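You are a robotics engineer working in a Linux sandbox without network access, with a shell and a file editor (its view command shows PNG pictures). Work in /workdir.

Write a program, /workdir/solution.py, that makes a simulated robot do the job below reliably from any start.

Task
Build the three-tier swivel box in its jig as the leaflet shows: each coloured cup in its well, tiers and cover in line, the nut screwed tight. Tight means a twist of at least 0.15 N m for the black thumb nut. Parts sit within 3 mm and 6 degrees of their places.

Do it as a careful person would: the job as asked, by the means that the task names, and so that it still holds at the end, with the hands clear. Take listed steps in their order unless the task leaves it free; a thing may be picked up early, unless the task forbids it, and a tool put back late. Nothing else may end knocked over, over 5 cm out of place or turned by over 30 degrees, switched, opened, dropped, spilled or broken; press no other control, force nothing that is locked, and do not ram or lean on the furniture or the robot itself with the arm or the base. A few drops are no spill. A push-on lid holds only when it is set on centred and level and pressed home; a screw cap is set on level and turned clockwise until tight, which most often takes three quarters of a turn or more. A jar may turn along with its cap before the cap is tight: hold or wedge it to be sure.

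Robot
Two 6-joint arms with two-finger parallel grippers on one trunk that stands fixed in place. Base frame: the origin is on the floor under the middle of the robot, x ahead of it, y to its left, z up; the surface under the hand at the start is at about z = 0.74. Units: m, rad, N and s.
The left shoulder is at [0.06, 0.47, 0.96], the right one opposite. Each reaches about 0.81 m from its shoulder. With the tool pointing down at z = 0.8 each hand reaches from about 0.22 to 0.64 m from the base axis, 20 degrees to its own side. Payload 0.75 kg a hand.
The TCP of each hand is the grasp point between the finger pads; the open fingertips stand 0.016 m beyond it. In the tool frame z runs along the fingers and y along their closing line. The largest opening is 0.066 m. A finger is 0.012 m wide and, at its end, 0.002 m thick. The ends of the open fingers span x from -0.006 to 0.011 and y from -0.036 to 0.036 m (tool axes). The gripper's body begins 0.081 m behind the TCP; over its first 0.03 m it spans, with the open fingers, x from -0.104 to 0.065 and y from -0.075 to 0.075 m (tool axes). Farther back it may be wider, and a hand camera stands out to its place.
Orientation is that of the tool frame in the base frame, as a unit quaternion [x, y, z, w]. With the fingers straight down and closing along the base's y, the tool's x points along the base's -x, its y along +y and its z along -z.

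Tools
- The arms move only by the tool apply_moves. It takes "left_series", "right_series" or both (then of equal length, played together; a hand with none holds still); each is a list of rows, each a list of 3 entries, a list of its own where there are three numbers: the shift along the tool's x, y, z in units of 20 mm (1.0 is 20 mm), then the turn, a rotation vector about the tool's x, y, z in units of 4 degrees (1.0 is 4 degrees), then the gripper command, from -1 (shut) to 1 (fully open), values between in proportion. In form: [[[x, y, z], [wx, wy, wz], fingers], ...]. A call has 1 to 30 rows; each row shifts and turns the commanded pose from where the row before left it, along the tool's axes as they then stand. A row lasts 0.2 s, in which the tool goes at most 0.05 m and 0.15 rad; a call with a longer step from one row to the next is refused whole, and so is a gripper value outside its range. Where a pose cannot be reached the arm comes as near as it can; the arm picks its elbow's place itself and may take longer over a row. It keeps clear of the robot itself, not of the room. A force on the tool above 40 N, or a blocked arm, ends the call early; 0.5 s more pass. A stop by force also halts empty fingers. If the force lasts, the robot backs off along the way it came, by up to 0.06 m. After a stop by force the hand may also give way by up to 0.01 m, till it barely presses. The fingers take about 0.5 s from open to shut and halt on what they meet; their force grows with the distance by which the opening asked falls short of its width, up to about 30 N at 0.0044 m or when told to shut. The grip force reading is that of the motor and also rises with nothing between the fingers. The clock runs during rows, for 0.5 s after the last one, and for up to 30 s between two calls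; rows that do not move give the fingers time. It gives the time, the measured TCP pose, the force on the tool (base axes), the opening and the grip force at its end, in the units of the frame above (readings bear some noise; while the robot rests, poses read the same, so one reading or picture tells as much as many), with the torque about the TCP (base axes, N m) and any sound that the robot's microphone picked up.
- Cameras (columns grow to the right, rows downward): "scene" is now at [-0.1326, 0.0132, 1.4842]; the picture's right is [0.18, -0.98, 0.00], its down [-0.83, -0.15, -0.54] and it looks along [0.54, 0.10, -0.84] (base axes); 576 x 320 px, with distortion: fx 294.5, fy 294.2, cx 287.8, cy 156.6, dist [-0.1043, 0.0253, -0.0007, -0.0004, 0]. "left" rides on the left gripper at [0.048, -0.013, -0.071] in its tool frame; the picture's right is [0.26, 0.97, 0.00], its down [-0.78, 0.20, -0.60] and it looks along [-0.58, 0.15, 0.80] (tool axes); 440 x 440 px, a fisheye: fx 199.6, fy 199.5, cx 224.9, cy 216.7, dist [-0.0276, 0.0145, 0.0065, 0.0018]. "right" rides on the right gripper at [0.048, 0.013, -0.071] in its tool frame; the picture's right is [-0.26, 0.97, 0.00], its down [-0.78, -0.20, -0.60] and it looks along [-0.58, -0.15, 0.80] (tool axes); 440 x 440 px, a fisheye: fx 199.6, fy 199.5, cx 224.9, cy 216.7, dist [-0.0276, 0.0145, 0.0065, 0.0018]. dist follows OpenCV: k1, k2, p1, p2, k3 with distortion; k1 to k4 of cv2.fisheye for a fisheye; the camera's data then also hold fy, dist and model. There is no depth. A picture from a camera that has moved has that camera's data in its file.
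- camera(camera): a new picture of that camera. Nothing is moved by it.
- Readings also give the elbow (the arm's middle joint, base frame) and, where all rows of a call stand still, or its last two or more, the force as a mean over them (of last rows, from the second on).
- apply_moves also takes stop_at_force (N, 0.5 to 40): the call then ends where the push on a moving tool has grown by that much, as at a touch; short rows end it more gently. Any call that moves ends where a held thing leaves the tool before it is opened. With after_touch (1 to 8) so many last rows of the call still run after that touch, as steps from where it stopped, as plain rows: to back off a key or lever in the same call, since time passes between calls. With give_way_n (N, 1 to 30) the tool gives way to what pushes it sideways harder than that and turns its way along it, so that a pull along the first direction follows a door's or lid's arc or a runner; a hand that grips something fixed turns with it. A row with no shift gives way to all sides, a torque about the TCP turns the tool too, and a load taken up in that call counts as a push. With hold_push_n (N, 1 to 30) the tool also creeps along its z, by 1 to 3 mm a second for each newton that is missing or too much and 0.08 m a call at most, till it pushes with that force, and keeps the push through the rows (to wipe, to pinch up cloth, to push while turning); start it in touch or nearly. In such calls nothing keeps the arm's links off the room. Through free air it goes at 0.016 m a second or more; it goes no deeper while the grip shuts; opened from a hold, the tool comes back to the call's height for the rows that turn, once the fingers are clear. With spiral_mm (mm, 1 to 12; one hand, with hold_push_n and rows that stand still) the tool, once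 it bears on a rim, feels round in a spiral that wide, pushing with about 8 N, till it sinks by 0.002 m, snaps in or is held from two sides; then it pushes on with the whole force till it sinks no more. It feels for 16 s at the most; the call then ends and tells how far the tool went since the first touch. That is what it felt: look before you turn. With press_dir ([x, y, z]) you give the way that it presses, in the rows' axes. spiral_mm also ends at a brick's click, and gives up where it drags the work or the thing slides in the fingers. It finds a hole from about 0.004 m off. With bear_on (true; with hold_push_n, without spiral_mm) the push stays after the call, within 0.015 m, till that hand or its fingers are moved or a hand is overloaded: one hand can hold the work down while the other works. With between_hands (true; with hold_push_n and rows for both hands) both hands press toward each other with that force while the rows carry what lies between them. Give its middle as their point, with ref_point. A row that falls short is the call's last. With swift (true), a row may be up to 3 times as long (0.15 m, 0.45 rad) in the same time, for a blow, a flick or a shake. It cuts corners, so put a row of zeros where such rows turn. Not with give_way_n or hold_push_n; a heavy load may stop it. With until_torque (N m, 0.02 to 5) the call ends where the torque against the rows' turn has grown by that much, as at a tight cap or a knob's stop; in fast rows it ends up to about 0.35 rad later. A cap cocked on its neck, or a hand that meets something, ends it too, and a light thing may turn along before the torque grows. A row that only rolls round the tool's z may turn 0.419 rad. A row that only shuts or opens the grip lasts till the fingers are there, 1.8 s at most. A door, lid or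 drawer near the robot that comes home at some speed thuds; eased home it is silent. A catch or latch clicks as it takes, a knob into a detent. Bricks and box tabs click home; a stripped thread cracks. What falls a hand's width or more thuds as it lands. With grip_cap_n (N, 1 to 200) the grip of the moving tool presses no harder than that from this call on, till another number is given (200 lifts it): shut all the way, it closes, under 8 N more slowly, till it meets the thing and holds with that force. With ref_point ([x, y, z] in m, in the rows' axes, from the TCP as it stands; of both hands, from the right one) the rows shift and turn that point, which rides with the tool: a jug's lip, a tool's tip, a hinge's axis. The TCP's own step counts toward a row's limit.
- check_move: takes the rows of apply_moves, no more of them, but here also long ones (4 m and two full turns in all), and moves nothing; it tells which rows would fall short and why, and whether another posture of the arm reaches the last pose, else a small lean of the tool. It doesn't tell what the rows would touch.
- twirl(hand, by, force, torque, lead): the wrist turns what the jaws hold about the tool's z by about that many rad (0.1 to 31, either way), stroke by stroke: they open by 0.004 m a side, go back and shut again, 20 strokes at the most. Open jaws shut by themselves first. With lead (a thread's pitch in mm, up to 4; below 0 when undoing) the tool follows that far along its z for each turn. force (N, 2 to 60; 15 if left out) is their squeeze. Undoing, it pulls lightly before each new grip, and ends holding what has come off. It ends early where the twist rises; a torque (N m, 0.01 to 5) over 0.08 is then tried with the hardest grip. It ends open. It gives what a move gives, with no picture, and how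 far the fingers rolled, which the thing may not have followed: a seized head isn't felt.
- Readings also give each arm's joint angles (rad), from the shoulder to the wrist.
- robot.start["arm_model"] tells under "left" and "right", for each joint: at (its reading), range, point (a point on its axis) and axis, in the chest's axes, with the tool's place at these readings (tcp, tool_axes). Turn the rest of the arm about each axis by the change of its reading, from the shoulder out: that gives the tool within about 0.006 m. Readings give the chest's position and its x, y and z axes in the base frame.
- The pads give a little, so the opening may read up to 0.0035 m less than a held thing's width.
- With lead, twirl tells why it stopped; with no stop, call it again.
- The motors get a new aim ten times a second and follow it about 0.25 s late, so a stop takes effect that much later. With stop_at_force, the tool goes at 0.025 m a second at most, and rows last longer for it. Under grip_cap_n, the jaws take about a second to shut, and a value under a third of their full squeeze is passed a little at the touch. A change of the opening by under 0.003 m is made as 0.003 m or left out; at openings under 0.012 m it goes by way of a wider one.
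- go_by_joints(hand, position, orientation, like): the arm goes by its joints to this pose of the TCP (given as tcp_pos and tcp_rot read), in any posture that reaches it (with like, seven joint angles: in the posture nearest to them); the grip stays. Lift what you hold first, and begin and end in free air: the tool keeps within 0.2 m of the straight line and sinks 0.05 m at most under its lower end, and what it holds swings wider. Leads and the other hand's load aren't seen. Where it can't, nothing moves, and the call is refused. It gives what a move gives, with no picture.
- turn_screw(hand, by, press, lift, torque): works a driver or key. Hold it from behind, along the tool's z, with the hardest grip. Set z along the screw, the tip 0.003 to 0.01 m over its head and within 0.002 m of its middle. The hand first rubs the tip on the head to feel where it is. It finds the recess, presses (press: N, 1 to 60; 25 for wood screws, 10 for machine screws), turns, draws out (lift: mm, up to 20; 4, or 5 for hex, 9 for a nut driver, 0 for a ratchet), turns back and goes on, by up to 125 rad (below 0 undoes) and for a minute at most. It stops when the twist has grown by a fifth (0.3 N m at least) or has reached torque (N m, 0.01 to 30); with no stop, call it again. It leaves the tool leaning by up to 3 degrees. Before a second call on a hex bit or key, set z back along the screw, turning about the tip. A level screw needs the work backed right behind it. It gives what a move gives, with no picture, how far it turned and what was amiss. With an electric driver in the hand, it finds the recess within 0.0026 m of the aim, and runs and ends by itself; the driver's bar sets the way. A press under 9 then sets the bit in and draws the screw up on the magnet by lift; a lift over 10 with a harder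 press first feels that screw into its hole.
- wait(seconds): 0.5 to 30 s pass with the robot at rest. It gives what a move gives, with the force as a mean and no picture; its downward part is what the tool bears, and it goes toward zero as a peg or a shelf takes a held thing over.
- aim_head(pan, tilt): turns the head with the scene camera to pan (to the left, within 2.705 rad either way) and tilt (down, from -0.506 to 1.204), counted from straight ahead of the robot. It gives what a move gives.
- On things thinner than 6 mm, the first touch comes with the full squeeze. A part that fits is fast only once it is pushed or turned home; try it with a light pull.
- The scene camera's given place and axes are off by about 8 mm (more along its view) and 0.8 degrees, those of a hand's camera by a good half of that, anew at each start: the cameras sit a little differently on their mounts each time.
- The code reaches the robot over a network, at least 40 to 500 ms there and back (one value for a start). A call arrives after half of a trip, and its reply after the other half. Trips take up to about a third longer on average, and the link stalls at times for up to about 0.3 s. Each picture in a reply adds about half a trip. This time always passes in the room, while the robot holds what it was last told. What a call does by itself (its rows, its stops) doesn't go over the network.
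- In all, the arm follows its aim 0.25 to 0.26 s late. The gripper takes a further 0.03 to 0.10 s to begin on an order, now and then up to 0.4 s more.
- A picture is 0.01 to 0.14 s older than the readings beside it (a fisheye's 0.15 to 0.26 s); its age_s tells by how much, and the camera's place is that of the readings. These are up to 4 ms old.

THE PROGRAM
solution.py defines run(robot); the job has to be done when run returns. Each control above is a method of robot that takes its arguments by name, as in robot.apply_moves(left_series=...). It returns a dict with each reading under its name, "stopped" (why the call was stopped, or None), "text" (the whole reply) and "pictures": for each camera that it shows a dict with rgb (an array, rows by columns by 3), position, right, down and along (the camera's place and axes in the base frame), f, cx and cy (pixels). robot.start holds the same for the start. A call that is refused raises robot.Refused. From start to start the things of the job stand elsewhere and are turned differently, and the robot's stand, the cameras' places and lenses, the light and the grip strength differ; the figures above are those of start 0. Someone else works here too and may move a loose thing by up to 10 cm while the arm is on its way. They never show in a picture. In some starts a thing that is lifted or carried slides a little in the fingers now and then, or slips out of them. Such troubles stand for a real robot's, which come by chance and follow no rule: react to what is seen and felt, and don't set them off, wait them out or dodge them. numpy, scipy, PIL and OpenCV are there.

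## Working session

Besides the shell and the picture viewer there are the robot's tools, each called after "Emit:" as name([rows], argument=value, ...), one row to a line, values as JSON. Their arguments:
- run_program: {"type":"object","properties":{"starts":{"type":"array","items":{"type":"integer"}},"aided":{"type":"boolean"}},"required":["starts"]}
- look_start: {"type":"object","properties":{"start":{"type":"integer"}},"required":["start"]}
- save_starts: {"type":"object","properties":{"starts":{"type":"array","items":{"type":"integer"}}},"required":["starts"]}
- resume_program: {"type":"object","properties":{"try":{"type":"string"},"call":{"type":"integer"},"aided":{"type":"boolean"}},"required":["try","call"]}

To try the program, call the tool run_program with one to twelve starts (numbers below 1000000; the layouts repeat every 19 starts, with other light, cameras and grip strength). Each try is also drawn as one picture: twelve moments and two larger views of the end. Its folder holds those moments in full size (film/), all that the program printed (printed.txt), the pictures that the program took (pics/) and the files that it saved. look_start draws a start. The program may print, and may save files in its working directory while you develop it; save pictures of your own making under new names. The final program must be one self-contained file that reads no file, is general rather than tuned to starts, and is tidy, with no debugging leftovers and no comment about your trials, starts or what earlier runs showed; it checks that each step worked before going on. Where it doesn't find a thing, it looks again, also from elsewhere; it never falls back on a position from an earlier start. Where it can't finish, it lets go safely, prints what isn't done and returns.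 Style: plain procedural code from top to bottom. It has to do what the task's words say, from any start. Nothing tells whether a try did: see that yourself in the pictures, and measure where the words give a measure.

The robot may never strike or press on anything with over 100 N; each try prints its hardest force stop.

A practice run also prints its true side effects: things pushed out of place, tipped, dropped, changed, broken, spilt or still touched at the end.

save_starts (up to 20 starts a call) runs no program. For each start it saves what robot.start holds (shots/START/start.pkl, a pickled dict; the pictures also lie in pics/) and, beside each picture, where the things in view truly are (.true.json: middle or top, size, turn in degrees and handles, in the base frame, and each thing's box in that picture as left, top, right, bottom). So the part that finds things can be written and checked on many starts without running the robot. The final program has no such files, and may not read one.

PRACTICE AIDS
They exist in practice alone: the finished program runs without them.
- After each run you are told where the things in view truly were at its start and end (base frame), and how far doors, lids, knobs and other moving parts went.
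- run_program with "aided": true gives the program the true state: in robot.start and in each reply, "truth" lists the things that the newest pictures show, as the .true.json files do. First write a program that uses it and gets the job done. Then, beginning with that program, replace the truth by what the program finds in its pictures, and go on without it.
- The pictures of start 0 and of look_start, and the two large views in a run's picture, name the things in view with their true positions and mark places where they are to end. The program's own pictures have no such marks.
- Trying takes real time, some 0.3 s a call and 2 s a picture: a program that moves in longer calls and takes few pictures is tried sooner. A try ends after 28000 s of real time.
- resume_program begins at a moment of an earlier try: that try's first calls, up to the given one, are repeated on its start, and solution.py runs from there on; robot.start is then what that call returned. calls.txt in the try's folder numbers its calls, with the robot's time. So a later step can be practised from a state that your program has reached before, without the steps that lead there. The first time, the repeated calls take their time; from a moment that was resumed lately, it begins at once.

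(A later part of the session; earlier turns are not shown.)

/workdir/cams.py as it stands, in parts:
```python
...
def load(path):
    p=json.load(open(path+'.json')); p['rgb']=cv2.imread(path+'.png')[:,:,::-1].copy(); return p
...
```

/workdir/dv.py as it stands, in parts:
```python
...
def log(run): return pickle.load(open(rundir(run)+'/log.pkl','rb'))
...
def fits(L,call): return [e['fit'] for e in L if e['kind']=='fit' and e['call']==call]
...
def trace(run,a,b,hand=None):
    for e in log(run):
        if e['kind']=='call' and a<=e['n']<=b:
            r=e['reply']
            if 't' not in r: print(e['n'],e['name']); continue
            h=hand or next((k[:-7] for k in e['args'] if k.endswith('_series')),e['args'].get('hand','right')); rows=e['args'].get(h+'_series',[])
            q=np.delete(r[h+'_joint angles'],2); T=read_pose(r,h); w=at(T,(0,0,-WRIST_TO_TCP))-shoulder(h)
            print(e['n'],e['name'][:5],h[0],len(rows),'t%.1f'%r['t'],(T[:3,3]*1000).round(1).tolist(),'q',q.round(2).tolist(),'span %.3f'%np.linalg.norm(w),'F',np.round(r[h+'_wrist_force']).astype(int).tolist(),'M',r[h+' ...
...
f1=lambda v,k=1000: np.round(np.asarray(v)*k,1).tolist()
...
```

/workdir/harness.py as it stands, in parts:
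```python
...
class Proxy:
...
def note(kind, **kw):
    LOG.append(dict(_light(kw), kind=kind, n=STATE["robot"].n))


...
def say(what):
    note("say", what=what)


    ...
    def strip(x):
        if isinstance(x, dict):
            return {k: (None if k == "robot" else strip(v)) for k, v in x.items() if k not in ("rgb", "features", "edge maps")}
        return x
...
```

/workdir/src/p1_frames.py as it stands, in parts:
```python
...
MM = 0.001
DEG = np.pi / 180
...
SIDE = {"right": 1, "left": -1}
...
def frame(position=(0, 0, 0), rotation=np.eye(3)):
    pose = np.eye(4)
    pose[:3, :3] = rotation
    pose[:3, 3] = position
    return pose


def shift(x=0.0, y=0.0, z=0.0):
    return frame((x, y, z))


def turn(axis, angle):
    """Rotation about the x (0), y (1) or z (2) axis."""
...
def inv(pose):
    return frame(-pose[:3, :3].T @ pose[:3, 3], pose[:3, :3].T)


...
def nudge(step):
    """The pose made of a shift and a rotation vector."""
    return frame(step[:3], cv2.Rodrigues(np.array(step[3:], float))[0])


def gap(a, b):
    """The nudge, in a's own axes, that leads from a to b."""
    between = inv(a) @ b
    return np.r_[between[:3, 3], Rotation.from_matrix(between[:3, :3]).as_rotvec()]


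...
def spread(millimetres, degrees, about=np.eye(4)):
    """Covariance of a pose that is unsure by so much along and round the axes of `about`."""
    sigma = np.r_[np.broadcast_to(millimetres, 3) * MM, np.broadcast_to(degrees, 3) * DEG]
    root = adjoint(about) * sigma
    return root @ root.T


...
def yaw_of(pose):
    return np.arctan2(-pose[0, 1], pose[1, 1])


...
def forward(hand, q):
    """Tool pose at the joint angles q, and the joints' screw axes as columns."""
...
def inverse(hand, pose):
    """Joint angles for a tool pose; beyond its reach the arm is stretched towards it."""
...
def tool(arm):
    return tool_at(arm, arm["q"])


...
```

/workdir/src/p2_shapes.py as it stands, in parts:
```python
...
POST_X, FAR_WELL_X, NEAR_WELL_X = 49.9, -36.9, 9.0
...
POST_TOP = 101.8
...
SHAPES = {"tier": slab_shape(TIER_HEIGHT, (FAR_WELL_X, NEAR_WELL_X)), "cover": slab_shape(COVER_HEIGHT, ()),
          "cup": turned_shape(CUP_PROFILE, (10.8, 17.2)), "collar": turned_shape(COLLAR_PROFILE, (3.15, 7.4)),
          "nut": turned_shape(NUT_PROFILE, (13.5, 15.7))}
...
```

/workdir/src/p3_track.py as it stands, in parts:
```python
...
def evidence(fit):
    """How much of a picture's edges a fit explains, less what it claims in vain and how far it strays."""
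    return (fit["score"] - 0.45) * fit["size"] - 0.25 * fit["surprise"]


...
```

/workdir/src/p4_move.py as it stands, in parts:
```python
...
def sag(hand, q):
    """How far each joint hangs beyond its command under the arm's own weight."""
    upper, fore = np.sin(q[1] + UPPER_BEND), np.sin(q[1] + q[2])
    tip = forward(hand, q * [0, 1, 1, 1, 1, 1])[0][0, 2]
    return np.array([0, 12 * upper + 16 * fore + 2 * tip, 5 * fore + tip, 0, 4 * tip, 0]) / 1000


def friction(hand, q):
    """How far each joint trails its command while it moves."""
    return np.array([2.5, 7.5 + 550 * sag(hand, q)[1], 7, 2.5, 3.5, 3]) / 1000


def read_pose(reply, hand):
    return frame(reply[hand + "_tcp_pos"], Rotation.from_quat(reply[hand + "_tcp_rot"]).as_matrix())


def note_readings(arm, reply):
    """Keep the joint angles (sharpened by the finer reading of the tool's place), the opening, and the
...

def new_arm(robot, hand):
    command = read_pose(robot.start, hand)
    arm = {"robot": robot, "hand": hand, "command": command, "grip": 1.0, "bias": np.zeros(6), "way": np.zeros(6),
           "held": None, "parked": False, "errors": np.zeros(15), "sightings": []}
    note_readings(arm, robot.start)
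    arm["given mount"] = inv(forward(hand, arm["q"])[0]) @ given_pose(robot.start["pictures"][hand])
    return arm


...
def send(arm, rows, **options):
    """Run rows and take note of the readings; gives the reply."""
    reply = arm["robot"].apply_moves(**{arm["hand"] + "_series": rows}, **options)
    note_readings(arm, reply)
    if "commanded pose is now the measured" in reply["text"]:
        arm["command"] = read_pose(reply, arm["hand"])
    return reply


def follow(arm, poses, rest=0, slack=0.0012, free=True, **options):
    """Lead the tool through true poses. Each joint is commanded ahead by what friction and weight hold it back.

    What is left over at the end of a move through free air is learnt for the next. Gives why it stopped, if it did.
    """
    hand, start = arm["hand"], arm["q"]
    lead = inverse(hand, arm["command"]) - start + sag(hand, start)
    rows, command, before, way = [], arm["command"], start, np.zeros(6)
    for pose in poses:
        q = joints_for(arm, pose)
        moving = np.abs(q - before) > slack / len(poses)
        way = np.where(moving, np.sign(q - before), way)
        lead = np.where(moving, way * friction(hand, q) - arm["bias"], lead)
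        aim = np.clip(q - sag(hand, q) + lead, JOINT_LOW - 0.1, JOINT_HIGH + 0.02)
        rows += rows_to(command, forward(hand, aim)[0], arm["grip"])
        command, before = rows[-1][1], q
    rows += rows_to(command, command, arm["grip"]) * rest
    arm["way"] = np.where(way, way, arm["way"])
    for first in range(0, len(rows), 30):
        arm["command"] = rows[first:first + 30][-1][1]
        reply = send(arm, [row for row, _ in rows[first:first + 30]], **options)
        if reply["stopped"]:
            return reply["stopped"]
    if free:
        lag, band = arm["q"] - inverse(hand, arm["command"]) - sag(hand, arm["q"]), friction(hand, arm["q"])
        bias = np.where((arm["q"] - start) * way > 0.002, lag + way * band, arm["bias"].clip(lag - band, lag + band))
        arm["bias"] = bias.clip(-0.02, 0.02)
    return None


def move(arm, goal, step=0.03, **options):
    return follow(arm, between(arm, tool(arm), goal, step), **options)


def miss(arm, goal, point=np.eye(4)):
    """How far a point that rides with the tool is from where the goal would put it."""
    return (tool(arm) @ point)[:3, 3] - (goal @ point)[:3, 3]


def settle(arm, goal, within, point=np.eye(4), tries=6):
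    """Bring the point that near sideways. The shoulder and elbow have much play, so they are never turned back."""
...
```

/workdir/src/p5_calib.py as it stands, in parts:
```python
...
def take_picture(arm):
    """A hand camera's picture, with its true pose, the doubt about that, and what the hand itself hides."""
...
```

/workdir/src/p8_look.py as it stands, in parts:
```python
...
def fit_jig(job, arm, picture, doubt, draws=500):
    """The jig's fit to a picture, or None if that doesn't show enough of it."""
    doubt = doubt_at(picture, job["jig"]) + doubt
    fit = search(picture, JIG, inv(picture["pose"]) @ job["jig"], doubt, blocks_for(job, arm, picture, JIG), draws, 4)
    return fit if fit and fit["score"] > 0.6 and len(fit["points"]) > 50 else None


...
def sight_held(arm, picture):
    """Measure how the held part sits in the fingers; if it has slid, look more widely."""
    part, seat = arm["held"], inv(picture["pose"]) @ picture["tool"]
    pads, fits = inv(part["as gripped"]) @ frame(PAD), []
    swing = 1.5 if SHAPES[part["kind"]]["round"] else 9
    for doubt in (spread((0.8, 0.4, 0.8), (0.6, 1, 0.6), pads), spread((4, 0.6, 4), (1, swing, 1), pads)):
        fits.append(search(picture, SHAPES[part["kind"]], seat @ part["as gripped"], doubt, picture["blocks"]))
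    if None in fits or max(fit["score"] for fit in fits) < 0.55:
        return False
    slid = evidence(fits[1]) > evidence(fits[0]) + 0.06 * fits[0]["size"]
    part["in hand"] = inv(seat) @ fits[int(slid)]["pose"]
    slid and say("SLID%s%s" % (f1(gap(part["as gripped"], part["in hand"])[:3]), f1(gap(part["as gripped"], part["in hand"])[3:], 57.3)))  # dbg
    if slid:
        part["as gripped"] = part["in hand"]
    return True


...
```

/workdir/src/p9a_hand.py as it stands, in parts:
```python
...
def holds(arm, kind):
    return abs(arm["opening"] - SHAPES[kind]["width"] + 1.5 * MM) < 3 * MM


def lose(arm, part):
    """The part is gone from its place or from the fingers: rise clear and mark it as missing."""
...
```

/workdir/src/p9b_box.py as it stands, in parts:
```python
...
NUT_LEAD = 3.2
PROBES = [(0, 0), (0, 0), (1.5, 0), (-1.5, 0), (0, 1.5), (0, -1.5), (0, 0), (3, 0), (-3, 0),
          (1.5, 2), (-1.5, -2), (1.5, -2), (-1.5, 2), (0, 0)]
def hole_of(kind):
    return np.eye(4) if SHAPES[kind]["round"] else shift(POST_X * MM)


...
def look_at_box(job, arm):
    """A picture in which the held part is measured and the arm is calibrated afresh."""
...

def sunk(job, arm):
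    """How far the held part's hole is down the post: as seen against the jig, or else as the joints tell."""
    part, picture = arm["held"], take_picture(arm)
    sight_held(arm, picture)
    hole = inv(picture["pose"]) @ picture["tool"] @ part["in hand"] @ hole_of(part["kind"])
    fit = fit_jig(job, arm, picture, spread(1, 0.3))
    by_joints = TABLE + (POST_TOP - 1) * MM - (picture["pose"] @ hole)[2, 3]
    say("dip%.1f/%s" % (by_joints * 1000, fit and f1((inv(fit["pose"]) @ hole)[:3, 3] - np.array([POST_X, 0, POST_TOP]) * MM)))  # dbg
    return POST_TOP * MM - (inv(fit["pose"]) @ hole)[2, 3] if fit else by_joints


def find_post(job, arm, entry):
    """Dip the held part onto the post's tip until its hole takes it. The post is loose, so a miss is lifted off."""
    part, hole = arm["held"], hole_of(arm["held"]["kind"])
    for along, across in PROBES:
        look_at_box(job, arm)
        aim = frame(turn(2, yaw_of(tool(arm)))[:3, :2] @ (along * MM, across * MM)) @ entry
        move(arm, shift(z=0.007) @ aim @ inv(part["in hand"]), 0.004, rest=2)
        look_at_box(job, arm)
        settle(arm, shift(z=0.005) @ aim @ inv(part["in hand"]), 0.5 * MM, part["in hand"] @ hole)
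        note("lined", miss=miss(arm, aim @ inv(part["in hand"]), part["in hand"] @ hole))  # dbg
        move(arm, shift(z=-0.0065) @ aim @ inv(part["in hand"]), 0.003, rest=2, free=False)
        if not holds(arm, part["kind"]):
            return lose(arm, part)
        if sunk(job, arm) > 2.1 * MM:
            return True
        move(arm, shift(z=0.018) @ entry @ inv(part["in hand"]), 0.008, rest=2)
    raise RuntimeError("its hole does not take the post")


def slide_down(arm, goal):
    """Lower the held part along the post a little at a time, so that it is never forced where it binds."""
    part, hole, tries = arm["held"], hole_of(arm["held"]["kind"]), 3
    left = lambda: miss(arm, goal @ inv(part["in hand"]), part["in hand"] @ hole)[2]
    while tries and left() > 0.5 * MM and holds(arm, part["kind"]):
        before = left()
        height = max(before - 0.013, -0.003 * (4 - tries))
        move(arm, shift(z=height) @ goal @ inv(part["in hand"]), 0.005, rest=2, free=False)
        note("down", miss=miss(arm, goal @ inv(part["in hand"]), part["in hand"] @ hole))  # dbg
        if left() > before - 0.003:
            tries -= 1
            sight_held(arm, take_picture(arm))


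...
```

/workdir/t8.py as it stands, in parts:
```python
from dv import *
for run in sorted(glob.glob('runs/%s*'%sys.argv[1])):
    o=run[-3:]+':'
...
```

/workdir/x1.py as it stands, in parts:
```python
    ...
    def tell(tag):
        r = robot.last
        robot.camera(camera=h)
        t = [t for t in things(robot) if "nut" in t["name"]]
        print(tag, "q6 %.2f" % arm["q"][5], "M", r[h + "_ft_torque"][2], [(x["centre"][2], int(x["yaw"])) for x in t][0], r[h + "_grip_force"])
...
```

```bash
cd /workdir && cat > t11.py <<'E'
from dv import *
for run in sorted(glob.glob('runs/%s*'%sys.argv[1])):
    o=run[-3:]+':'; on=False
    for e in log(run[5:]):
        if e['kind']=='leg':
            on=e['leg']['final'] and 'cup' not in e['name']
            if on: g=e['leg']; T=g['to']@g['grasp']; o+='\n  '+e['name'][:3]+g['hand'][0]+('' if SHAPES[e['name'].split()[-1]]['round'] else 'Pp'[int(g['grasp'][1,1]<0)])+'%.0f h%.0f'%(-np.arcsin(T[2,0])/DEG,yaw_of(T)/DEG)
        if on and e['kind']=='lined': o+=' L%d%s'%(e['n'],f1(e['miss'][:2]))
        if e['kind']=='say' and e['what'].startswith('dip'): o+=e['what'][3:]
    print(o.replace(', ',','))
E
python t11.py 019
```

```text
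209:
  palrp12 h91 L116[-0.2,-0.2]4.8/[-0.6,0.9,-6.0]
  darrp12 h91 L182[0.3,-0.1]3.6/[-1.2,0.4,-4.6]
  covrp12 h91 L252[-1.3,-1.6]-0.6/[-1.1,2.1,-0.7] L264[1.0,0.8]4.5/[-0.2,1.2,-5.8]
  colr8 h61 L287[-0.3,-0.0]3.2/[-0.1,1.0,-4.3]
  nutr8 h31 L315[1.2,0.9]2.5/[-0.1,1.9,-3.8]
211:
  pallp-36 h92 L99[-0.2,1.3]5.0/[-1.1,-1.7,-6.2]
  darrp36 h92 L172[0.2,-0.2]-0.9/[-0.3,3.1,-0.3] L183[-0.5,-0.1]4.2/[0.2,0.9,-5.3]
  covrp30 h92 L250[0.1,0.0]-0.1/[-0.5,0.9,-1.1] L262[0.2,0.5]0.5/[0.2,0.7,-1.7] L274[-1.8,-0.3]-0.8/[-3.8,2.6,-0.1] L282[-0.0,0.2]0.6/[0.7,1.7,-1.7] L294[-0.9,1.1]3.0/[1.0,-0.1,-4.0]
  colr24 h77 L326[-0.4,0.2]4.5/[1.1,0.2,-5.2]
  nutr24 h47 L347[-0.0,-0.3]-0.4/[-0.4,0.8,-0.7] L358[-0.0,0.2]2.2/[-1.5,1.0,-3.2]
213:
  palrp48 h91 L114[0.4,-0.1]2.0/[0.9,0.3,-3.5]
  darrp48 h91 L198[0.3,0.4]0.2/[-0.3,0.6,-1.7] L210[0.5,0.9]0.6/[-0.1,0.1,-1.6] L222[0.1,-0.0]-1.1/[-2.7,0.5,-0.2] L234[0.8,0.4]3.2/[1.6,0.3,-4.4]
  covrp48 h91 L325[0.3,-0.1]3.1/[-0.3,0.7,-4.3]
  coll48 h-74 L355[0.3,-0.1]0.3/None L365[-0.2,-0.2]-1.6/None L377[0.6,-0.9]-0.9/[3.7,-1.1,-0.3] L389[0.9,0.2]-0.7/[-0.5,-3.0,-0.2] L398[0.3,-0.0]-0.3/None L409[-0.0,0.0]-1.0/[1.8,-2.4,0.2] L418[-0.2,0.3]-1.0/[1.7,-2.4,0.1] L430[0.2,0.7]-1.0/None L441[0.5,-0.1]-1.1/None L450[-0.2,-0.1]0.7/None L460[-0.4,-0.1]-1.1/[0.6,-3.2,0.5] L468[-0.1,-0.1]-0.3/None L480[-1.6,-0.9]-1.1/None L488[0.1,0.1]2.7/None
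  nutr32 h46 L518[0.2,-0.6]2.3/[-1.3,1.2,-3.1]
214:
  palrp42 h92 L116[-0.3,-0.1]5.3/[1.2,0.5,-5.9]
  darrp12 h92 L188[-1.4,-1.1]4.0/[-0.2,0.2,-4.6]
  covrp12 h92 L265[0.1,-0.2]4.6/[-0.2,0.6,-5.1]
  colr16 h77 L291[0.4,0.1]4.0/[-0.4,1.0,-4.9]
  nutr8 h32 L314[-0.4,-0.1]0.1/[1.0,-0.1,-1.3] L326[-0.0,-0.9]3.0/[-1.1,2.1,-3.9]
215:
  palrp18 h92 L118[-0.6,0.1]5.0/[-0.9,-0.2,-6.4]
  darrp18 h92 L189[-0.8,1.3]1.3/[-1.1,-1.1,-2.2]
  covrP-18 h-88 L261[-0.4,-0.1]8.2/[1.0,-1.0,-9.1]
  colr40 h77 L290[0.5,1.2]0.4/[-0.1,1.5,-1.8] L298[-0.3,0.3]-0.8/[-2.2,1.2,-0.9] L306[-0.2,0.1]6.8/[-1.2,0.2,-8.3]
  nutr16 h47 L335[0.1,-1.8]2.3/[-0.9,2.6,-3.6]
220:
  pallP24 h-89
  pallP24 h-89 L113[-0.2,-1.0]3.3/None
  darrP-12 h-89 L185[-1.1,0.6]1.6/[-0.8,0.8,-2.8]
221:
  palrp42 h91 L115[0.3,0.2]5.3/[0.7,1.1,-6.4]
225:
  pallP18 h-89 L95[-0.0,-0.1]-0.7/None L107[0.6,0.4]0.8/None L113[-0.4,0.1]-0.8/None L125[0.2,1.3]6.3/None
  darlP18 h-89 L205[-1.1,0.4]-0.7/None L217[-0.6,2.0]6.9/None
  covrp30 h91 L285[-0.0,0.8]-0.6/[-3.7,0.5,-0.6] L297[-0.5,-1.3]-0.8/[-2.2,1.0,-0.4] L309[0.1,-1.0]-0.6/[-3.1,0.7,-0.6] L319[-0.2,-0.1]0.8/[-0.8,0.8,-2.0] L326[0.0,-0.4]0.8/[-0.6,-0.1,-2.1]
  colr24 h16 L357[-0.8,-0.8]1.1/[-0.7,0.8,-2.3]
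  nutl16 h-44 L390[0.4,-0.1]2.2/[0.7,2.1,-3.5]
```

```bash
cd /workdir && ls shots/0 shots/0/pics; python - <<'E'
import json,glob,numpy as np
for s in range(19):
    T={}
    for f in glob.glob(f'shots/{s}/pics/*.true.json'):
        t=json.load(open(f)); t=t['things'] if isinstance(t,dict) else t
        for x in t: T[(x['name'],tuple(np.round(x['centre'],3)))]=x
    o=''
    for (n,c),x in sorted(T.items()): o+=' %s(%d,%d%s)'%(n.split()[-1][:3] if 'tier' not in n else n[:3],c[0]*1000,c[1]*1000,',%d'%x['yaw'] if 'tier' in n or 'cover' in n else '')
    print(s,o)
E
```

```text
shots/0:
pics
start.pkl

shots/0/pics:
000_left.json
000_left.png
000_left.true.json
000_right.json
000_right.png
000_right.true.json
000_scene.json
000_scene.png
000_scene.true.json
0  nut(312,-178) bot(500,-70,-90) col(408,-94) dar(498,-336,-18) cup(356,-72) cup(373,193) cup(414,-169) cup(420,304) cup(492,-238) cup(593,-182) pal(544,73,164) cov(369,-339,-113)
1  nut(341,-149) bot(450,-20,-90) col(468,-147) dar(505,-261,-76) cup(254,-109) cup(259,-46) cup(308,286) cup(354,86) cup(356,-2) cup(539,114) pal(555,292,-112) cov(344,-334,-8)
2  nut(311,-317) bot(500,30,-90) col(375,-3) dar(582,-133,-82) cup(329,113) cup(403,-70) cup(405,392) cup(422,70) cup(454,334) cup(565,168) pal(567,300,76) cov(441,-267,-92)
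3  nut(362,-172) bot(450,-70,-90) dar(537,-331,8) lea(688,-65) cup(262,144) cup(275,-83) cup(287,207) cup(396,92) cup(502,160) cup(541,36) pal(426,249,-21) cov(393,-318,44)
4  nut(411,-173) bot(550,30,-90) dar(632,-188,-110) cup(357,113) cup(402,185) cup(420,240) cup(436,67) cup(461,-8) cup(722,327) pal(518,229,-88) cov(528,-234,100)
5  nut(447,-306) bot(550,-120,-90) col(342,-178) dar(681,-395,-139) pos(600,-612) lea(793,-84) cup(338,174) cup(350,-1) cup(461,89) cup(463,-121) cup(471,-196) cup(622,206) pal(578,77,-135) cov(590,-273,-9)
6  nut(374,63) bot(500,-20,-90) dar(420,-226,-101) cup(306,195) cup(397,165) cup(407,-79) cup(477,277) cup(557,282) cup(574,126) pal(494,166,-102) cov(313,-102,77)
7  nut(280,-161) bot(400,-20,-90) col(264,-54) dar(437,-237,84) pos(450,-578) pos(450,-512) lea(632,-82) cup(257,150) cup(280,345) cup(285,59) cup(310,-104) cup(413,-138) cup(480,-42) pal(532,227,-171) cov(252,-276,-153)
8  nut(356,-159) bot(500,-20,-90) dar(573,-174,108) cup(388,-57) cup(389,155) cup(408,232) cup(418,84) cup(441,-177) cup(519,129) pal(564,270,-32) cov(396,-340,64)
9  nut(566,-270) bot(500,30,-90) col(390,65) dar(548,-146,152) cup(311,4) cup(315,134) cup(387,203) cup(564,229) cup(587,149) cup(590,84) pal(379,385,33) cov(371,-163,150)
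10  nut(640,-312) bot(500,-70,-90) col(478,-229) dar(552,-271,-83) cup(342,135) cup(351,273) cup(377,35) cup(488,300) cup(567,-136) cup(579,116) pal(432,149,-100) cov(369,-322,91)
11  nut(515,-242) bot(450,30,-90) col(475,-171) dar(392,-141,60) pos(500,-462) lea(693,-31) cup(277,221) cup(297,-130) cup(387,262) cup(427,169) cup(528,155) cup(590,256) pal(316,7,-5) cov(419,-344,119)
12  nut(367,83) bot(550,-20,-90) col(437,-176) dar(414,-105,2) cup(348,209) cup(393,-6) cup(477,353) cup(556,334) cup(639,-76) cup(681,257) pal(562,158,-142) cov(590,-267,1)
13  nut(331,-182) bot(450,-120,-90) col(273,-259) dar(479,-405,91) lea(657,-37) cup(244,-92) cup(245,181) cup(355,31) cup(386,94) cup(390,196) cup(458,77) pal(343,-87,-37) cov(364,-291,103)
14  nut(309,-271) bot(450,-120,-90) dar(565,-403,-81) pos(500,-612) lea(698,-102) cup(262,24) cup(271,134) cup(375,34) cup(411,203) cup(430,-255) cup(508,118) pal(323,-109,-176) cov(361,-383,-31)
15  nut(303,-239) bot(450,-20,-90) col(531,-120) dar(485,-317,-97) lea(677,-61) cup(265,7) cup(330,353) cup(359,215) cup(360,78) cup(404,318) cup(541,79) pal(465,194,-66) cov(375,-118,-88)
16  nut(368,-44) bot(450,80,-90) col(349,-186) dar(527,151,-88) cup(253,85) cup(261,368) cup(284,202) cup(329,63) cup(354,247) cup(447,240) pal(482,345,-120) cov(463,-117,-69)
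17  nut(312,-279) bot(500,-70,-90) col(481,73) dar(487,-310,-162) lea(726,-58) cup(314,169) cup(331,79) cup(334,286) cup(341,-101) cup(368,-1) cup(552,54) pal(548,206,91) cov(351,-188,-3)
18  nut(330,145) bot(400,-20,-90) col(392,-187) dar(546,-325,-92) lea(630,6) cup(233,-46) cup(254,29) cup(307,210) cup(317,-88) cup(400,154) cup(424,319) pal(483,-11,-90) cov(318,-294,171)
```

```bash
cd /workdir && cat > t12.py <<'E'
from dv import *
for run in sorted(glob.glob('runs/01[3-9]*')):
  try: L=log(run[5:])
  except Exception: continue
  for hand in SIDE:
    c=None; k=0
    for e in L:
        if e['kind']!='call' or 't' not in e['reply']: continue
        rows=e['args'].get(hand+'_series',[])
        if not rows: continue
        arm={'hand':hand}; note_readings(arm,e['reply']); T=forward(hand,arm['q']-sag(hand,arm['q']))[0]
        if e['reply']['stopped']:
            print('\n',run[5:],hand,e['n'],e['reply']['stopped'][:60],'measured' in e['text'],'sag',f1(T[:3,3]-read_pose(e['reply'],hand)[:3,3]),end=' ')
            c=read_pose(e['reply'],hand); k=0; continue
        if c is not None and k<6:
            for r in rows: c=c@nudge(np.r_[np.array(r[0])*.02,np.array(r[1])*4*DEG])
            k+=1; print(np.round((T[:3,3]-c[:3,3])*1000).astype(int).tolist(),end='')
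E
python t12.py | cut -c1-260 | head -30
```

```text
 013_start194 right 112 stopped in row 12 (right hand): the force on the tool passed True sag [4.1, 2.1, 19.0] 
 013_start194 right 113 stopped in row 9 (right hand): the force on the tool passed  True sag [4.2, 2.1, 19.0] 
 013_start194 right 114 stopped in row 9 (right hand): the force on the tool passed  True sag [4.2, 2.1, 19.1] [5, 2, 20][3, 0, 2][-3, 0, 4][-3, 0, 4][-4, 0, 3][2, 5, 20]
 013_start194 left 140 stopped in row 9 (left hand): the force on the tool passed i True sag [3.3, -3.3, 18.5] [6, 0, 18][-1, -1, 0][-1, -1, 0][4, -8, 16][1, -7, 14][6, -9, 16]
 013_start197 right 240 stopped in row 5 (right hand): the held thing left the tool; True sag [2.4, 4.6, 10.5] [2, 4, 11][0, -1, -2][2, 3, 19][2, 3, 18][4, 6, 18][1, 5, 16]
 016_start197 right 401 stopped in row 10 (right hand): the held thing left the tool True sag [2.5, 2.8, 14.3] [15, -7, 27][13, -8, 18][14, -8, 18][18, -10, 22][1, 3, 2][0, 4, 3]
 019_start214 right 386 stopped in row 4 (right hand): the force on the tool passed  True sag [2.9, 1.7, 16.9] [1, 1, 10][0, 1, 20][-1, 5, 21][0, 5, 21][0, 5, 19][0, 5, 19]
 019_start220 left 86 stopped in row 5 (left hand): the held thing left the tool;  True sag [1.9, -3.7, 15.8] [2, -3, 16][-1, 1, -4][1, 2, 3][0, 2, 2][3, -3, 21][2, -5, 22]
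```

```bash
cd /workdir && cat > t13.py <<'E'
from dv import *
for run in sorted(glob.glob('runs/%s*'%sys.argv[1])):
    o=run[-3:]+':'; on=False
    for e in log(run[5:]):
        if e['kind']=='leg':
            on=e['leg']['final'] and 'cup' not in e['name'] and 'nut' not in e['name']
            if on: g=e['leg']; T=g['to']@g['grasp']; o+='\n  '+e['name'][:3]+g['hand'][0]+('' if SHAPES[e['name'].split()[-1]]['round'] else 'Pp'[int(g['grasp'][1,1]<0)])+'%.0f'%(-np.arcsin(T[2,0])/DEG)
        if on and e['kind']=='down': o+=' %s'%np.round(e['miss']*1000).astype(int).tolist()
        if on and e['kind']=='say' and e['what'][:4] in ('SLID','seat','LOST'): o+=' '+e['what']
    print(o.replace(', ',','))
E
python t13.py 019
```

```text
209:
  palrp12 [1,0,58] [1,0,47] [0,1,36] [0,0,23] [0,0,10] [0,1,0] seat0.86[-0.3,0.7,0.4],1.6
  darrp12 [0,1,36] [0,1,25] [0,1,14] [0,1,3] [0,1,0] seat0.77[-0.5,0.8,-0.7],1.2
  covrp12 [0,0,11] [0,0,0] seat0.88[-0.3,0.8,0.7],1.4
  colr8 [0,1,2] [1,1,0] seat0.85[-0.9,0.4,0.5],151.3
211:
  pallp-36 [0,-1,58] [1,0,48] [0,0,37] [1,-1,25] [1,-1,14] [1,0,4] [1,0,0] seat0.76[-1.1,-0.7,0.4],2.0
  darrp36 [-1,1,35] [0,1,24] [-1,0,12] [0,0,1] [1,1,1] seat0.81[-0.4,1.6,-0.5],1.3
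  covrp30 [1,0,14] [0,1,1] [1,1,0] seat0.88[-0.0,0.8,0.8],1.0
  colr24 [0,1,0] seat0.67[0.4,0.5,-0.5],166.5
213:
  palrp48 [1,0,65] [-1,0,56] [1,1,48] [0,0,35] [2,1,26] [0,0,15] [1,1,6] [2,2,2] [2,1,1] [1,1,1] seat0.86[0.2,0.8,0.9],1.3
  darrp48 [2,1,38] [3,1,35] [2,1,27] [1,2,18] [1,1,10] [0,1,1] [1,1,0] seat0.82[-1.2,0.6,-0.1],1.9
  covrp48 [1,2,13] [2,1,5] [2,1,1] [1,1,0] seat0.88[0.2,0.7,0.6],1.3
  coll48 SLID[0.1,1.0,0.4][-0.2,0.2,-0.0] [3,-1,3] [2,-1,-1] seat0.80[0.2,-1.0,0.1],16.7
214:
  palrp42 [1,0,58] [1,0,46] [1,0,33] [0,0,22] [2,0,12] [1,0,1] [1,0,1] seat0.86[1.2,1.0,0.1],1.4
  darrp12 [2,1,35] [1,1,23] [1,1,11] [1,1,-1] seat0.77[-0.2,0.7,-0.4],1.5
  covrp12 [1,1,13] [1,1,3] [1,1,0] [1,1,0] seat0.89[0.2,0.7,0.3],1.4
  colr16 [2,2,3] [1,1,0] seat0.79[-0.2,0.9,0.2],166.4
215:
  palrp18 [-1,-1,54] [0,0,41] [1,0,27] [1,-1,14] [1,-1,2] [2,0,0] seat0.86[-0.4,0.6,0.3],1.1
  darrp18 [1,-1,39] [0,-1,28] [-1,-1,17] [-1,-1,7] [-1,-1,1] [0,0,0] seat0.79[-1.3,-0.6,-0.6],1.5
  covrP-18 [1,0,6] [1,0,0] seat0.87[0.1,-0.0,0.7],1.5
  colr40 [2,1,-1] seat0.73[-0.1,0.4,0.3],166.4
220:
  pallP24 LOST
  pallP24 [0,0,61] [1,0,50] [1,0,40] [1,1,28] [1,0,18] [1,0,7] [2,0,0] seat0.77[1.8,0.3,0.4],1.6
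  darrP-12 [2,2,48] [4,1,49] [2,2,49] SLID[2.6,-0.3,-7.9][0.0,-9.5,-0.3] seat0.48[-2.8,1.1,41.3],-2.0 LOST
221:
  palrp42 [-1,0,56] [0,0,44] [-1,0,30] [-2,-1,16] [0,1,5] [-1,1,0] seat0.84[-0.7,1.2,1.4],1.2
225:
  pallP18 SLID[-1.2,-1.0,0.5][0.1,-0.2,0.1] [1,0,54] [1,0,39] [0,0,25] [0,0,10] [0,0,-1] seat0.75[1.5,0.6,-0.4],1.3
  darlP18 [-1,1,29] [-2,1,12] [0,0,-1] seat0.75[1.0,0.6,-0.7],1.5
  covrp30 [4,1,27] [2,0,17] [2,0,11] [1,0,0] seat0.89[-0.8,0.4,0.4],1.3
  colr24 [1,0,6] [1,1,2] [1,1,1] [0,1,0] seat0.76[-0.5,-0.3,0.5],106.7
```

```bash
cd /workdir && cat > t14.py <<'E'
from dv import *
for run in sorted(glob.glob('runs/%s*'%sys.argv[1])):
    L=log(run[5:]); n0=[e['n'] for e in L if e['kind']=='snap' and e['tag']=='fasten']
    if not n0: continue
    M=np.array([e['miss'] for e in L if e['kind']=='grasp' and e['n']>n0[0]])*1000
    G=np.array([e['miss'] for e in L if e['kind']=='grasp' and e['n']<=n0[0]])*1000
    print(run[-3:],len(M),'xy',np.percentile(np.hypot(*M[:,:2].T),[50,90,100]).round(1),'z',np.percentile(M[:,2],[0,50,100]).round(1),'| picks xy',np.percentile(np.hypot(*G[:,:2].T),[50,90,100]).round(1),'z',np.percentile(G[:,2],[0,50,100]).round(1),[e['what'].strip() for e in L if e['kind']=='say' and 'screw' in e['what']])
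E
python t14.py 019; python - <<'E'
import sys; sys.path.insert(0,'/workdir')
from dv import *
trace('013_start197',236,241); trace('019_start220',82,87)
E
```

```text
209 12 xy [0.7 1.8 1.9] z [-6.4 -0.   2. ] | picks xy [1.  1.5 2.5] z [-1.9  0.3  2.3] ['screw r t6 240', 'screw r t6 240']
211 21 xy [0.6 1.1 1.6] z [-8.6 -0.4  2.5] | picks xy [1.1 2.2 2.8] z [-4.  -0.3  1.3] ['screw r t30 120', 'screw r t24 110']
213 28 xy [0.7 1.8 2.7] z [-7.6 -0.7  4.4] | picks xy [1.3 2.6 2.7] z [-1.   0.9  1.5] ['screw r t36 95', 'screw r t36 95']
214 11 xy [ 0.8  2.3 10.6] z [-6.9 -0.2  2.4] | picks xy [1.  1.6 1.7] z [-1.7  0.6  2.8] ['screw r t6 240', 'screw r t6 240']
215 15 xy [0.6 0.8 0.8] z [-7.3 -0.7  0.9] | picks xy [1.7 2.1 2.2] z [-2.3  0.5  2.3] ['screw r t18 155', 'screw r t12 150']
225 18 xy [0.6 1.3 2.4] z [-7.1 -1.6  1.9] | picks xy [1.7 2.1 2.5] z [-1.1  0.7  1.3] ['screw l t18 150', 'screw l t18 150']
236 camera
237 apply r 5 t351.8 [309.3, -98.3, 759.6] q [1.13, 0.78, 1.48, -0.37, 1.15, 2.43] span 0.486 F [-8, -15, 6] M [-0.29, 0.17, -0.13] w 0.0657 
238 camera
239 apply r 1 t353.4 [309.6, -97.6, 760.0] q [1.13, 0.78, 1.47, -0.37, 1.15, 2.43] span 0.486 F [-8, -16, 5] M [-0.03, -0.03, 0.03] w 0.0491 
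240 apply r 5 t355.5 [308.4, -97.4, 780.9] q [1.13, 0.73, 1.48, -0.36, 1.18, 2.41] span 0.486 F [-3, -4, -1] M [0.25, -0.14, 0.09] w 0.0 STOP
241 apply r 1 t356.7 [308.3, -97.7, 781.2] q [1.13, 0.73, 1.48, -0.36, 1.19, 2.41] span 0.486 F [-4, -9, 0] M [0.25, -0.13, 0.13] w 0.0659 
82 camera
83 apply l 1 t145.8 [360.0, 0.2, 767.4] q [1.13, 0.83, 1.33, -0.52, 0.82, 1.34] span 0.510 F [-3, 7, 7] M [-0.12, 0.24, -0.06] w 0.0491 
84 apply l 5 t147.3 [360.6, 1.0, 784.2] q [1.13, 0.8, 1.34, -0.51, 0.84, 1.33] span 0.510 F [5, -13, -10] M [-0.38, -0.16, -0.21] w 0.0491 
85 camera
86 apply l 19 t149.7 [380.6, -7.9, 860.0] q [1.08, 0.68, 1.28, -0.39, 0.9, 0.96] span 0.519 F [7, -12, 2] M [0.36, 0.21, 0.19] w 0.0 STOP
87 apply l 1 t151.3 [381.0, -7.6, 859.9] q [1.08, 0.68, 1.28, -0.39, 0.9, 0.97] span 0.518 F [2, -5, 1] M [0.38, 0.29, 0.2] w 0.066 
```

```bash
cd /workdir && python - <<'E'
from dv import *
for run in ('019_start209','019_start211','019_start215'):
    L=log(run); n0=[e['n'] for e in L if e['kind']=='snap' and e['tag']=='fasten']
    print([(e['n'],round(e['miss'][2]*1000)) for e in L if e['kind']=='grasp' and e['n']>n0[0]])
L=log('019_start215'); n0=[e['n'] for e in L if e['kind']=='snap' and e['tag']=='fasten'][0]
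trace('019_start215',n0,n0+32)
E
```

```text
[(328, -6), (339, 1), (351, -1), (360, 2), (369, 2), (378, 0), (390, -2), (399, 2), (411, 0), (446, -6), (463, -2), (481, 1)]
[(371, 3), (379, -5), (388, -1), (396, -2), (404, 0), (411, 0), (420, -4), (429, -1), (435, 1), (442, 1), (450, -1), (457, -1), (466, 0), (473, 0), (481, 2), (490, 0), (498, -3), (531, -9), (544, 0), (555, 0), (565, -1)]
[(347, -7), (357, -1), (366, 0), (375, 0), (384, -3), (393, 0), (401, 0), (410, -2), (419, -2), (428, 0), (437, -6), (447, 0), (456, -1), (488, -6), (501, 1)]
340 camera
341 apply r 1 t504.2 [504.8, -67.3, 900.9] q [0.72, 0.74, 1.0, 0.05, 1.1, -0.12] span 0.557 F [0, 1, -7] M [0.19, -0.37, 0.01] w 0.0435 
342 apply r 14 t507.6 [501.0, -70.4, 896.7] q [0.63, 0.99, 0.55, 0.33, 1.56, -1.51] span 0.597 F [-15, -10, -5] M [0.14, -0.38, -0.2] w 0.0435 
343 camera
344 apply r 9 t510.2 [499.5, -71.1, 858.8] q [0.63, 1.02, 0.62, 0.34, 1.48, -1.53] span 0.592 F [-24, -18, -2] M [0.12, -0.4, -0.07] w 0.0435 
345 camera
346 apply r 2 t511.4 [501.4, -70.1, 858.7] q [0.62, 1.02, 0.62, 0.34, 1.48, -1.54] span 0.593 F [4, 3, 4] M [-0.15, 0.46, 0.1] w 0.0435 
347 apply r 2 t512.4 [500.1, -71.4, 857.1] q [0.62, 1.02, 0.62, 0.34, 1.48, -1.53] span 0.592 F [0, 1, 1] M [0.27, -0.37, -0.11] w 0.0435 
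348 apply r 1 t513.4 [500.4, -71.4, 857.1] q [0.62, 1.02, 0.63, 0.35, 1.48, -1.53] span 0.592 F [23, 15, 7] M [-0.38, 0.27, 0.15] w 0.0253 
349 apply r 12 t516.4 [497.6, -71.8, 858.8] q [0.7, 0.76, 1.12, 0.16, 0.99, -0.47] span 0.543 F [22, 18, -7] M [-0.23, 0.35, 0.09] w 0.0253 
350 apply r 12 t519.4 [495.9, -69.6, 861.4] q [0.81, 0.8, 1.03, -0.23, 1.1, 0.85] span 0.554 F [-17, -17, -4] M [0.27, -0.39, 0.18] w 0.0253 
351 apply r 9 t521.8 [496.6, -68.0, 860.5] q [0.84, 0.98, 0.68, -0.29, 1.44, 1.44] span 0.588 F [-20, -23, -4] M [0.37, -0.21, 0.16] w 0.0253 
352 apply r 1 t523.3 [496.7, -68.5, 860.2] q [0.84, 0.98, 0.68, -0.29, 1.44, 1.43] span 0.588 F [11, 12, 2] M [-0.25, 0.37, -0.07] w 0.0433 
353 apply r 25 t528.9 [501.9, -70.6, 867.4] q [0.62, 1.01, 0.6, 0.34, 1.5, -1.52] span 0.593 F [-1, 0, 3] M [0.06, 0.09, -0.02] w 0.0433 
354 camera
355 apply r 2 t530.1 [502.6, -70.6, 865.1] q [0.62, 1.02, 0.6, 0.33, 1.49, -1.54] span 0.593 F [11, 8, 4] M [-0.14, 0.43, 0.11] w 0.0433 
356 apply r 2 t531.0 [500.6, -69.5, 867.9] q [0.63, 1.02, 0.58, 0.33, 1.52, -1.52] span 0.595 F [-15, -10, 0] M [0.04, -0.25, -0.07] w 0.0433 
357 apply r 2 t532.0 [500.3, -70.6, 863.2] q [0.63, 1.03, 0.58, 0.34, 1.52, -1.53] span 0.595 F [0, 2, 3] M [0.0, -0.18, -0.08] w 0.0433 
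358 apply r 1 t533.5 [500.5, -70.6, 862.9] q [0.62, 1.03, 0.58, 0.34, 1.52, -1.53] span 0.594 F [0, 1, 6] M [-0.06, -0.06, -0.03] w 0.0258 
359 apply r 12 t536.5 [498.3, -71.3, 862.8] q [0.7, 0.74, 1.14, 0.16, 0.96, -0.47] span 0.540 F [22, 17, -7] M [-0.21, 0.26, 0.1] w 0.0258 
360 apply r 12 t539.5 [498.9, -70.1, 863.2] q [0.81, 0.79, 1.03, -0.23, 1.09, 0.84] span 0.554 F [-16, -18, -3] M [0.05, -0.35, 0.19] w 0.0258 
361 apply r 9 t541.9 [499.0, -69.3, 862.0] q [0.84, 0.97, 0.69, -0.29, 1.43, 1.43] span 0.588 F [5, 4, 1] M [-0.49, 0.4, -0.06] w 0.0258 
362 apply r 1 t543.4 [499.0, -70.3, 862.2] q [0.83, 0.97, 0.69, -0.29, 1.43, 1.44] span 0.587 F [-14, -16, -4] M [0.25, -0.34, 0.09] w 0.0428 
363 apply r 25 t549.0 [502.9, -69.7, 869.3] q [0.62, 1.0, 0.63, 0.34, 1.48, -1.54] span 0.592 F [-25, -17, -2] M [0.13, -0.4, -0.19] w 0.0428 
364 camera
365 apply r 2 t550.2 [501.1, -72.4, 864.0] q [0.62, 1.0, 0.64, 0.33, 1.47, -1.53] span 0.591 F [-16, -10, 0] M [0.17, -0.09, -0.03] w 0.0428 
366 apply r 2 t551.2 [500.0, -70.6, 863.8] q [0.63, 1.0, 0.64, 0.34, 1.48, -1.53] span 0.591 F [5, 2, 4] M [-0.34, 0.32, 0.13] w 0.0428 
367 apply r 1 t552.2 [499.8, -70.3, 863.7] q [0.63, 1.0, 0.63, 0.34, 1.48, -1.53] span 0.591 F [-24, -18, 0] M [0.39, -0.24, -0.12] w 0.0256 
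368 apply r 12 t555.1 [498.9, -71.9, 863.0] q [0.69, 0.74, 1.13, 0.16, 0.97, -0.46] span 0.541 F [20, 15, -2] M [-0.24, 0.23, 0.1] w 0.0256 
369 apply r 12 t558.1 [498.0, -71.3, 861.5] q [0.81, 0.79, 1.04, -0.23, 1.09, 0.85] span 0.553 F [-13, -16, -1] M [0.37, -0.27, 0.18] w 0.0256 
370 apply r 9 t560.5 [498.4, -70.4, 860.9] q [0.83, 0.98, 0.68, -0.29, 1.44, 1.44] span 0.588 F [-18, -23, 0] M [0.55, -0.29, 0.2] w 0.0256 
371 apply r 1 t562.0 [498.7, -70.9, 860.6] q [0.84, 0.98, 0.68, -0.29, 1.44, 1.44] span 0.588 F [12, 13, 2] M [-0.22, 0.38, -0.12] w 0.0428 
372 apply r 25 t567.6 [498.4, -69.7, 862.0] q [0.63, 1.01, 0.62, 0.34, 1.49, -1.53] span 0.592 F [-25, -16, -1] M [0.15, -0.4, -0.17] w 0.0428 
```

```bash
cd /workdir && cp -r src src_v019 && python - <<'E'
import re
def sub(f,a,b,n=1):
    s=open('src/'+f).read(); assert s.count(a)>=1,(f,a); assert n!=1 or s.count(a)==1,(f,a,s.count(a)); open('src/'+f,'w').write(s.replace(a,b))
# --- command bookkeeping
sub('p4_move.py','''def new_arm(robot, hand):
    command = read_pose(robot.start, hand)
    arm = {"robot": robot, "hand": hand, "command": command, "grip": 1.0, "bias": np.zeros(6), "way": np.zeros(6),
           "held": None, "parked": False, "errors": np.zeros(15), "sightings": []}
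    note_readings(arm, robot.start)
''','''def resting_command(arm):
    """The commanded pose under which the arm hangs where it is."""
    return forward(arm["hand"], arm["q"] - sag(arm["hand"], arm["q"]))[0]


def new_arm(robot, hand):
    arm = {"robot": robot, "hand": hand, "grip": 1.0, "way": np.zeros(6), "held": None, "parked": False,
           "errors": np.zeros(15), "sightings": []}
    note_readings(arm, robot.start)
    arm["command"] = resting_command(arm)
''')
sub('p4_move.py','arm["command"] = read_pose(reply, arm["hand"])','arm["command"] = resting_command(arm)')
sub('p4_move.py','way * friction(hand, q) - arm["bias"], lead)','way * friction(hand, q), lead)')
sub('p4_move.py','''        lag, band = arm["q"] - inverse(hand, arm["command"]) - sag(hand, arm["q"]), friction(hand, arm["q"])
        bias = np.where((arm["q"] - start) * way > 0.002, lag + way * band, arm["bias"].clip(lag - band, lag + band))
        arm["bias"] = bias.clip(-0.02, 0.02)
''','''        aim, band = inverse(hand, arm["command"]), friction(hand, arm["q"])
        lag = arm["q"] - aim - sag(hand, arm["q"])
        error = np.where((arm["q"] - start) * way > 0.002, lag + way * band, lag - lag.clip(-band, band))
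        arm["command"] = forward(hand, aim + error.clip(-0.03, 0.03))[0]
''')
sub('p4_move.py','''    What is left over at the end of a move through free air is learnt for the next. Gives why it stopped, if it did.
''','''    Where a move through free air ends tells what the command really is. Gives why it stopped, if it did.
''')
# --- in-hand
sub('p8_look.py','''    slid = evidence(fits[1]) > evidence(fits[0]) + 0.06 * fits[0]["size"]
''','''    change = gap(fits[0]["pose"], fits[1]["pose"])
    slid = (evidence(fits[1]) > evidence(fits[0]) + 0.06 * fits[0]["size"]
            and (np.linalg.norm(change[:3]) > 1.2 * MM or np.linalg.norm(change[3:]) > DEG))
''')
# --- entry
s=open('src/p9b_box.py').read()
a=s.index('def sunk(job, arm):'); b=s.index('def slide_down')
s=s[:a]+'''def sunk(job, arm):
    """How many millimetres the held part's hole is down the post: the less of what joints and picture tell."""
    part, picture = arm["held"], take_picture(arm)
    sight_held(arm, picture)
    hole = inv(picture["pose"]) @ picture["tool"] @ part["in hand"] @ hole_of(part["kind"])
    fit = fit_jig(job, arm, picture, spread(1, 0.3))
    jigs = [inv(picture["pose"]) @ job["jig"]] + ([fit["pose"]] if fit else [])
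    say("dip%.1f/%s" % (POST_TOP - (inv(jigs[0]) @ hole)[2, 3] / MM, fit and f1((inv(fit["pose"]) @ hole)[:3, 3] - np.array([POST_X, 0, POST_TOP]) * MM)))  # dbg
    return min(POST_TOP - (inv(jig) @ hole)[2, 3] / MM for jig in jigs)


def find_post(job, arm, entry):
    """Dip the held part onto the post's tip until its hole takes it. The post is loose, so a miss is lifted off."""
    part, hole = arm["held"], hole_of(arm["held"]["kind"])
    for along, across in PROBES:
        look_at_box(job, arm)
        aim = frame(turn(2, yaw_of(tool(arm)))[:3, :2] @ (along * MM, across * MM)) @ entry
        move(arm, shift(z=0.007) @ aim @ inv(part["in hand"]), 0.004, rest=2)
        look_at_box(job, arm)
        settle(arm, shift(z=0.005) @ aim @ inv(part["in hand"]), 0.5 * MM, part["in hand"] @ hole)
        note("lined", miss=miss(arm, aim @ inv(part["in hand"]), part["in hand"] @ hole))  # dbg
        for push, promising in ((7.5, 0.7), (11, 3), (14, np.inf)):
            move(arm, shift(z=-push * MM) @ aim @ inv(part["in hand"]), 0.003, rest=2, free=False)
            if not holds(arm, part["kind"]):
                return lose(arm, part)
            depth = sunk(job, arm)
            if depth > (NUT_LEAD - 0.8 if part["kind"] == "nut" else 5):
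                return True
            if depth < promising:
                break
        move(arm, shift(z=0.018) @ entry @ inv(part["in hand"]), 0.008, rest=2)
    raise RuntimeError("its hole does not take the post")


'''+s[b:]
open('src/p9b_box.py','w').write(s)
E
grep -n "bias" src/*.py
```

```text
src/p5_calib.py:60:        for q, seen, weight, bias in arm["sightings"]:
src/p5_calib.py:66:            pull = pull + trust * slopes.T @ (bias - weight @ off)
```

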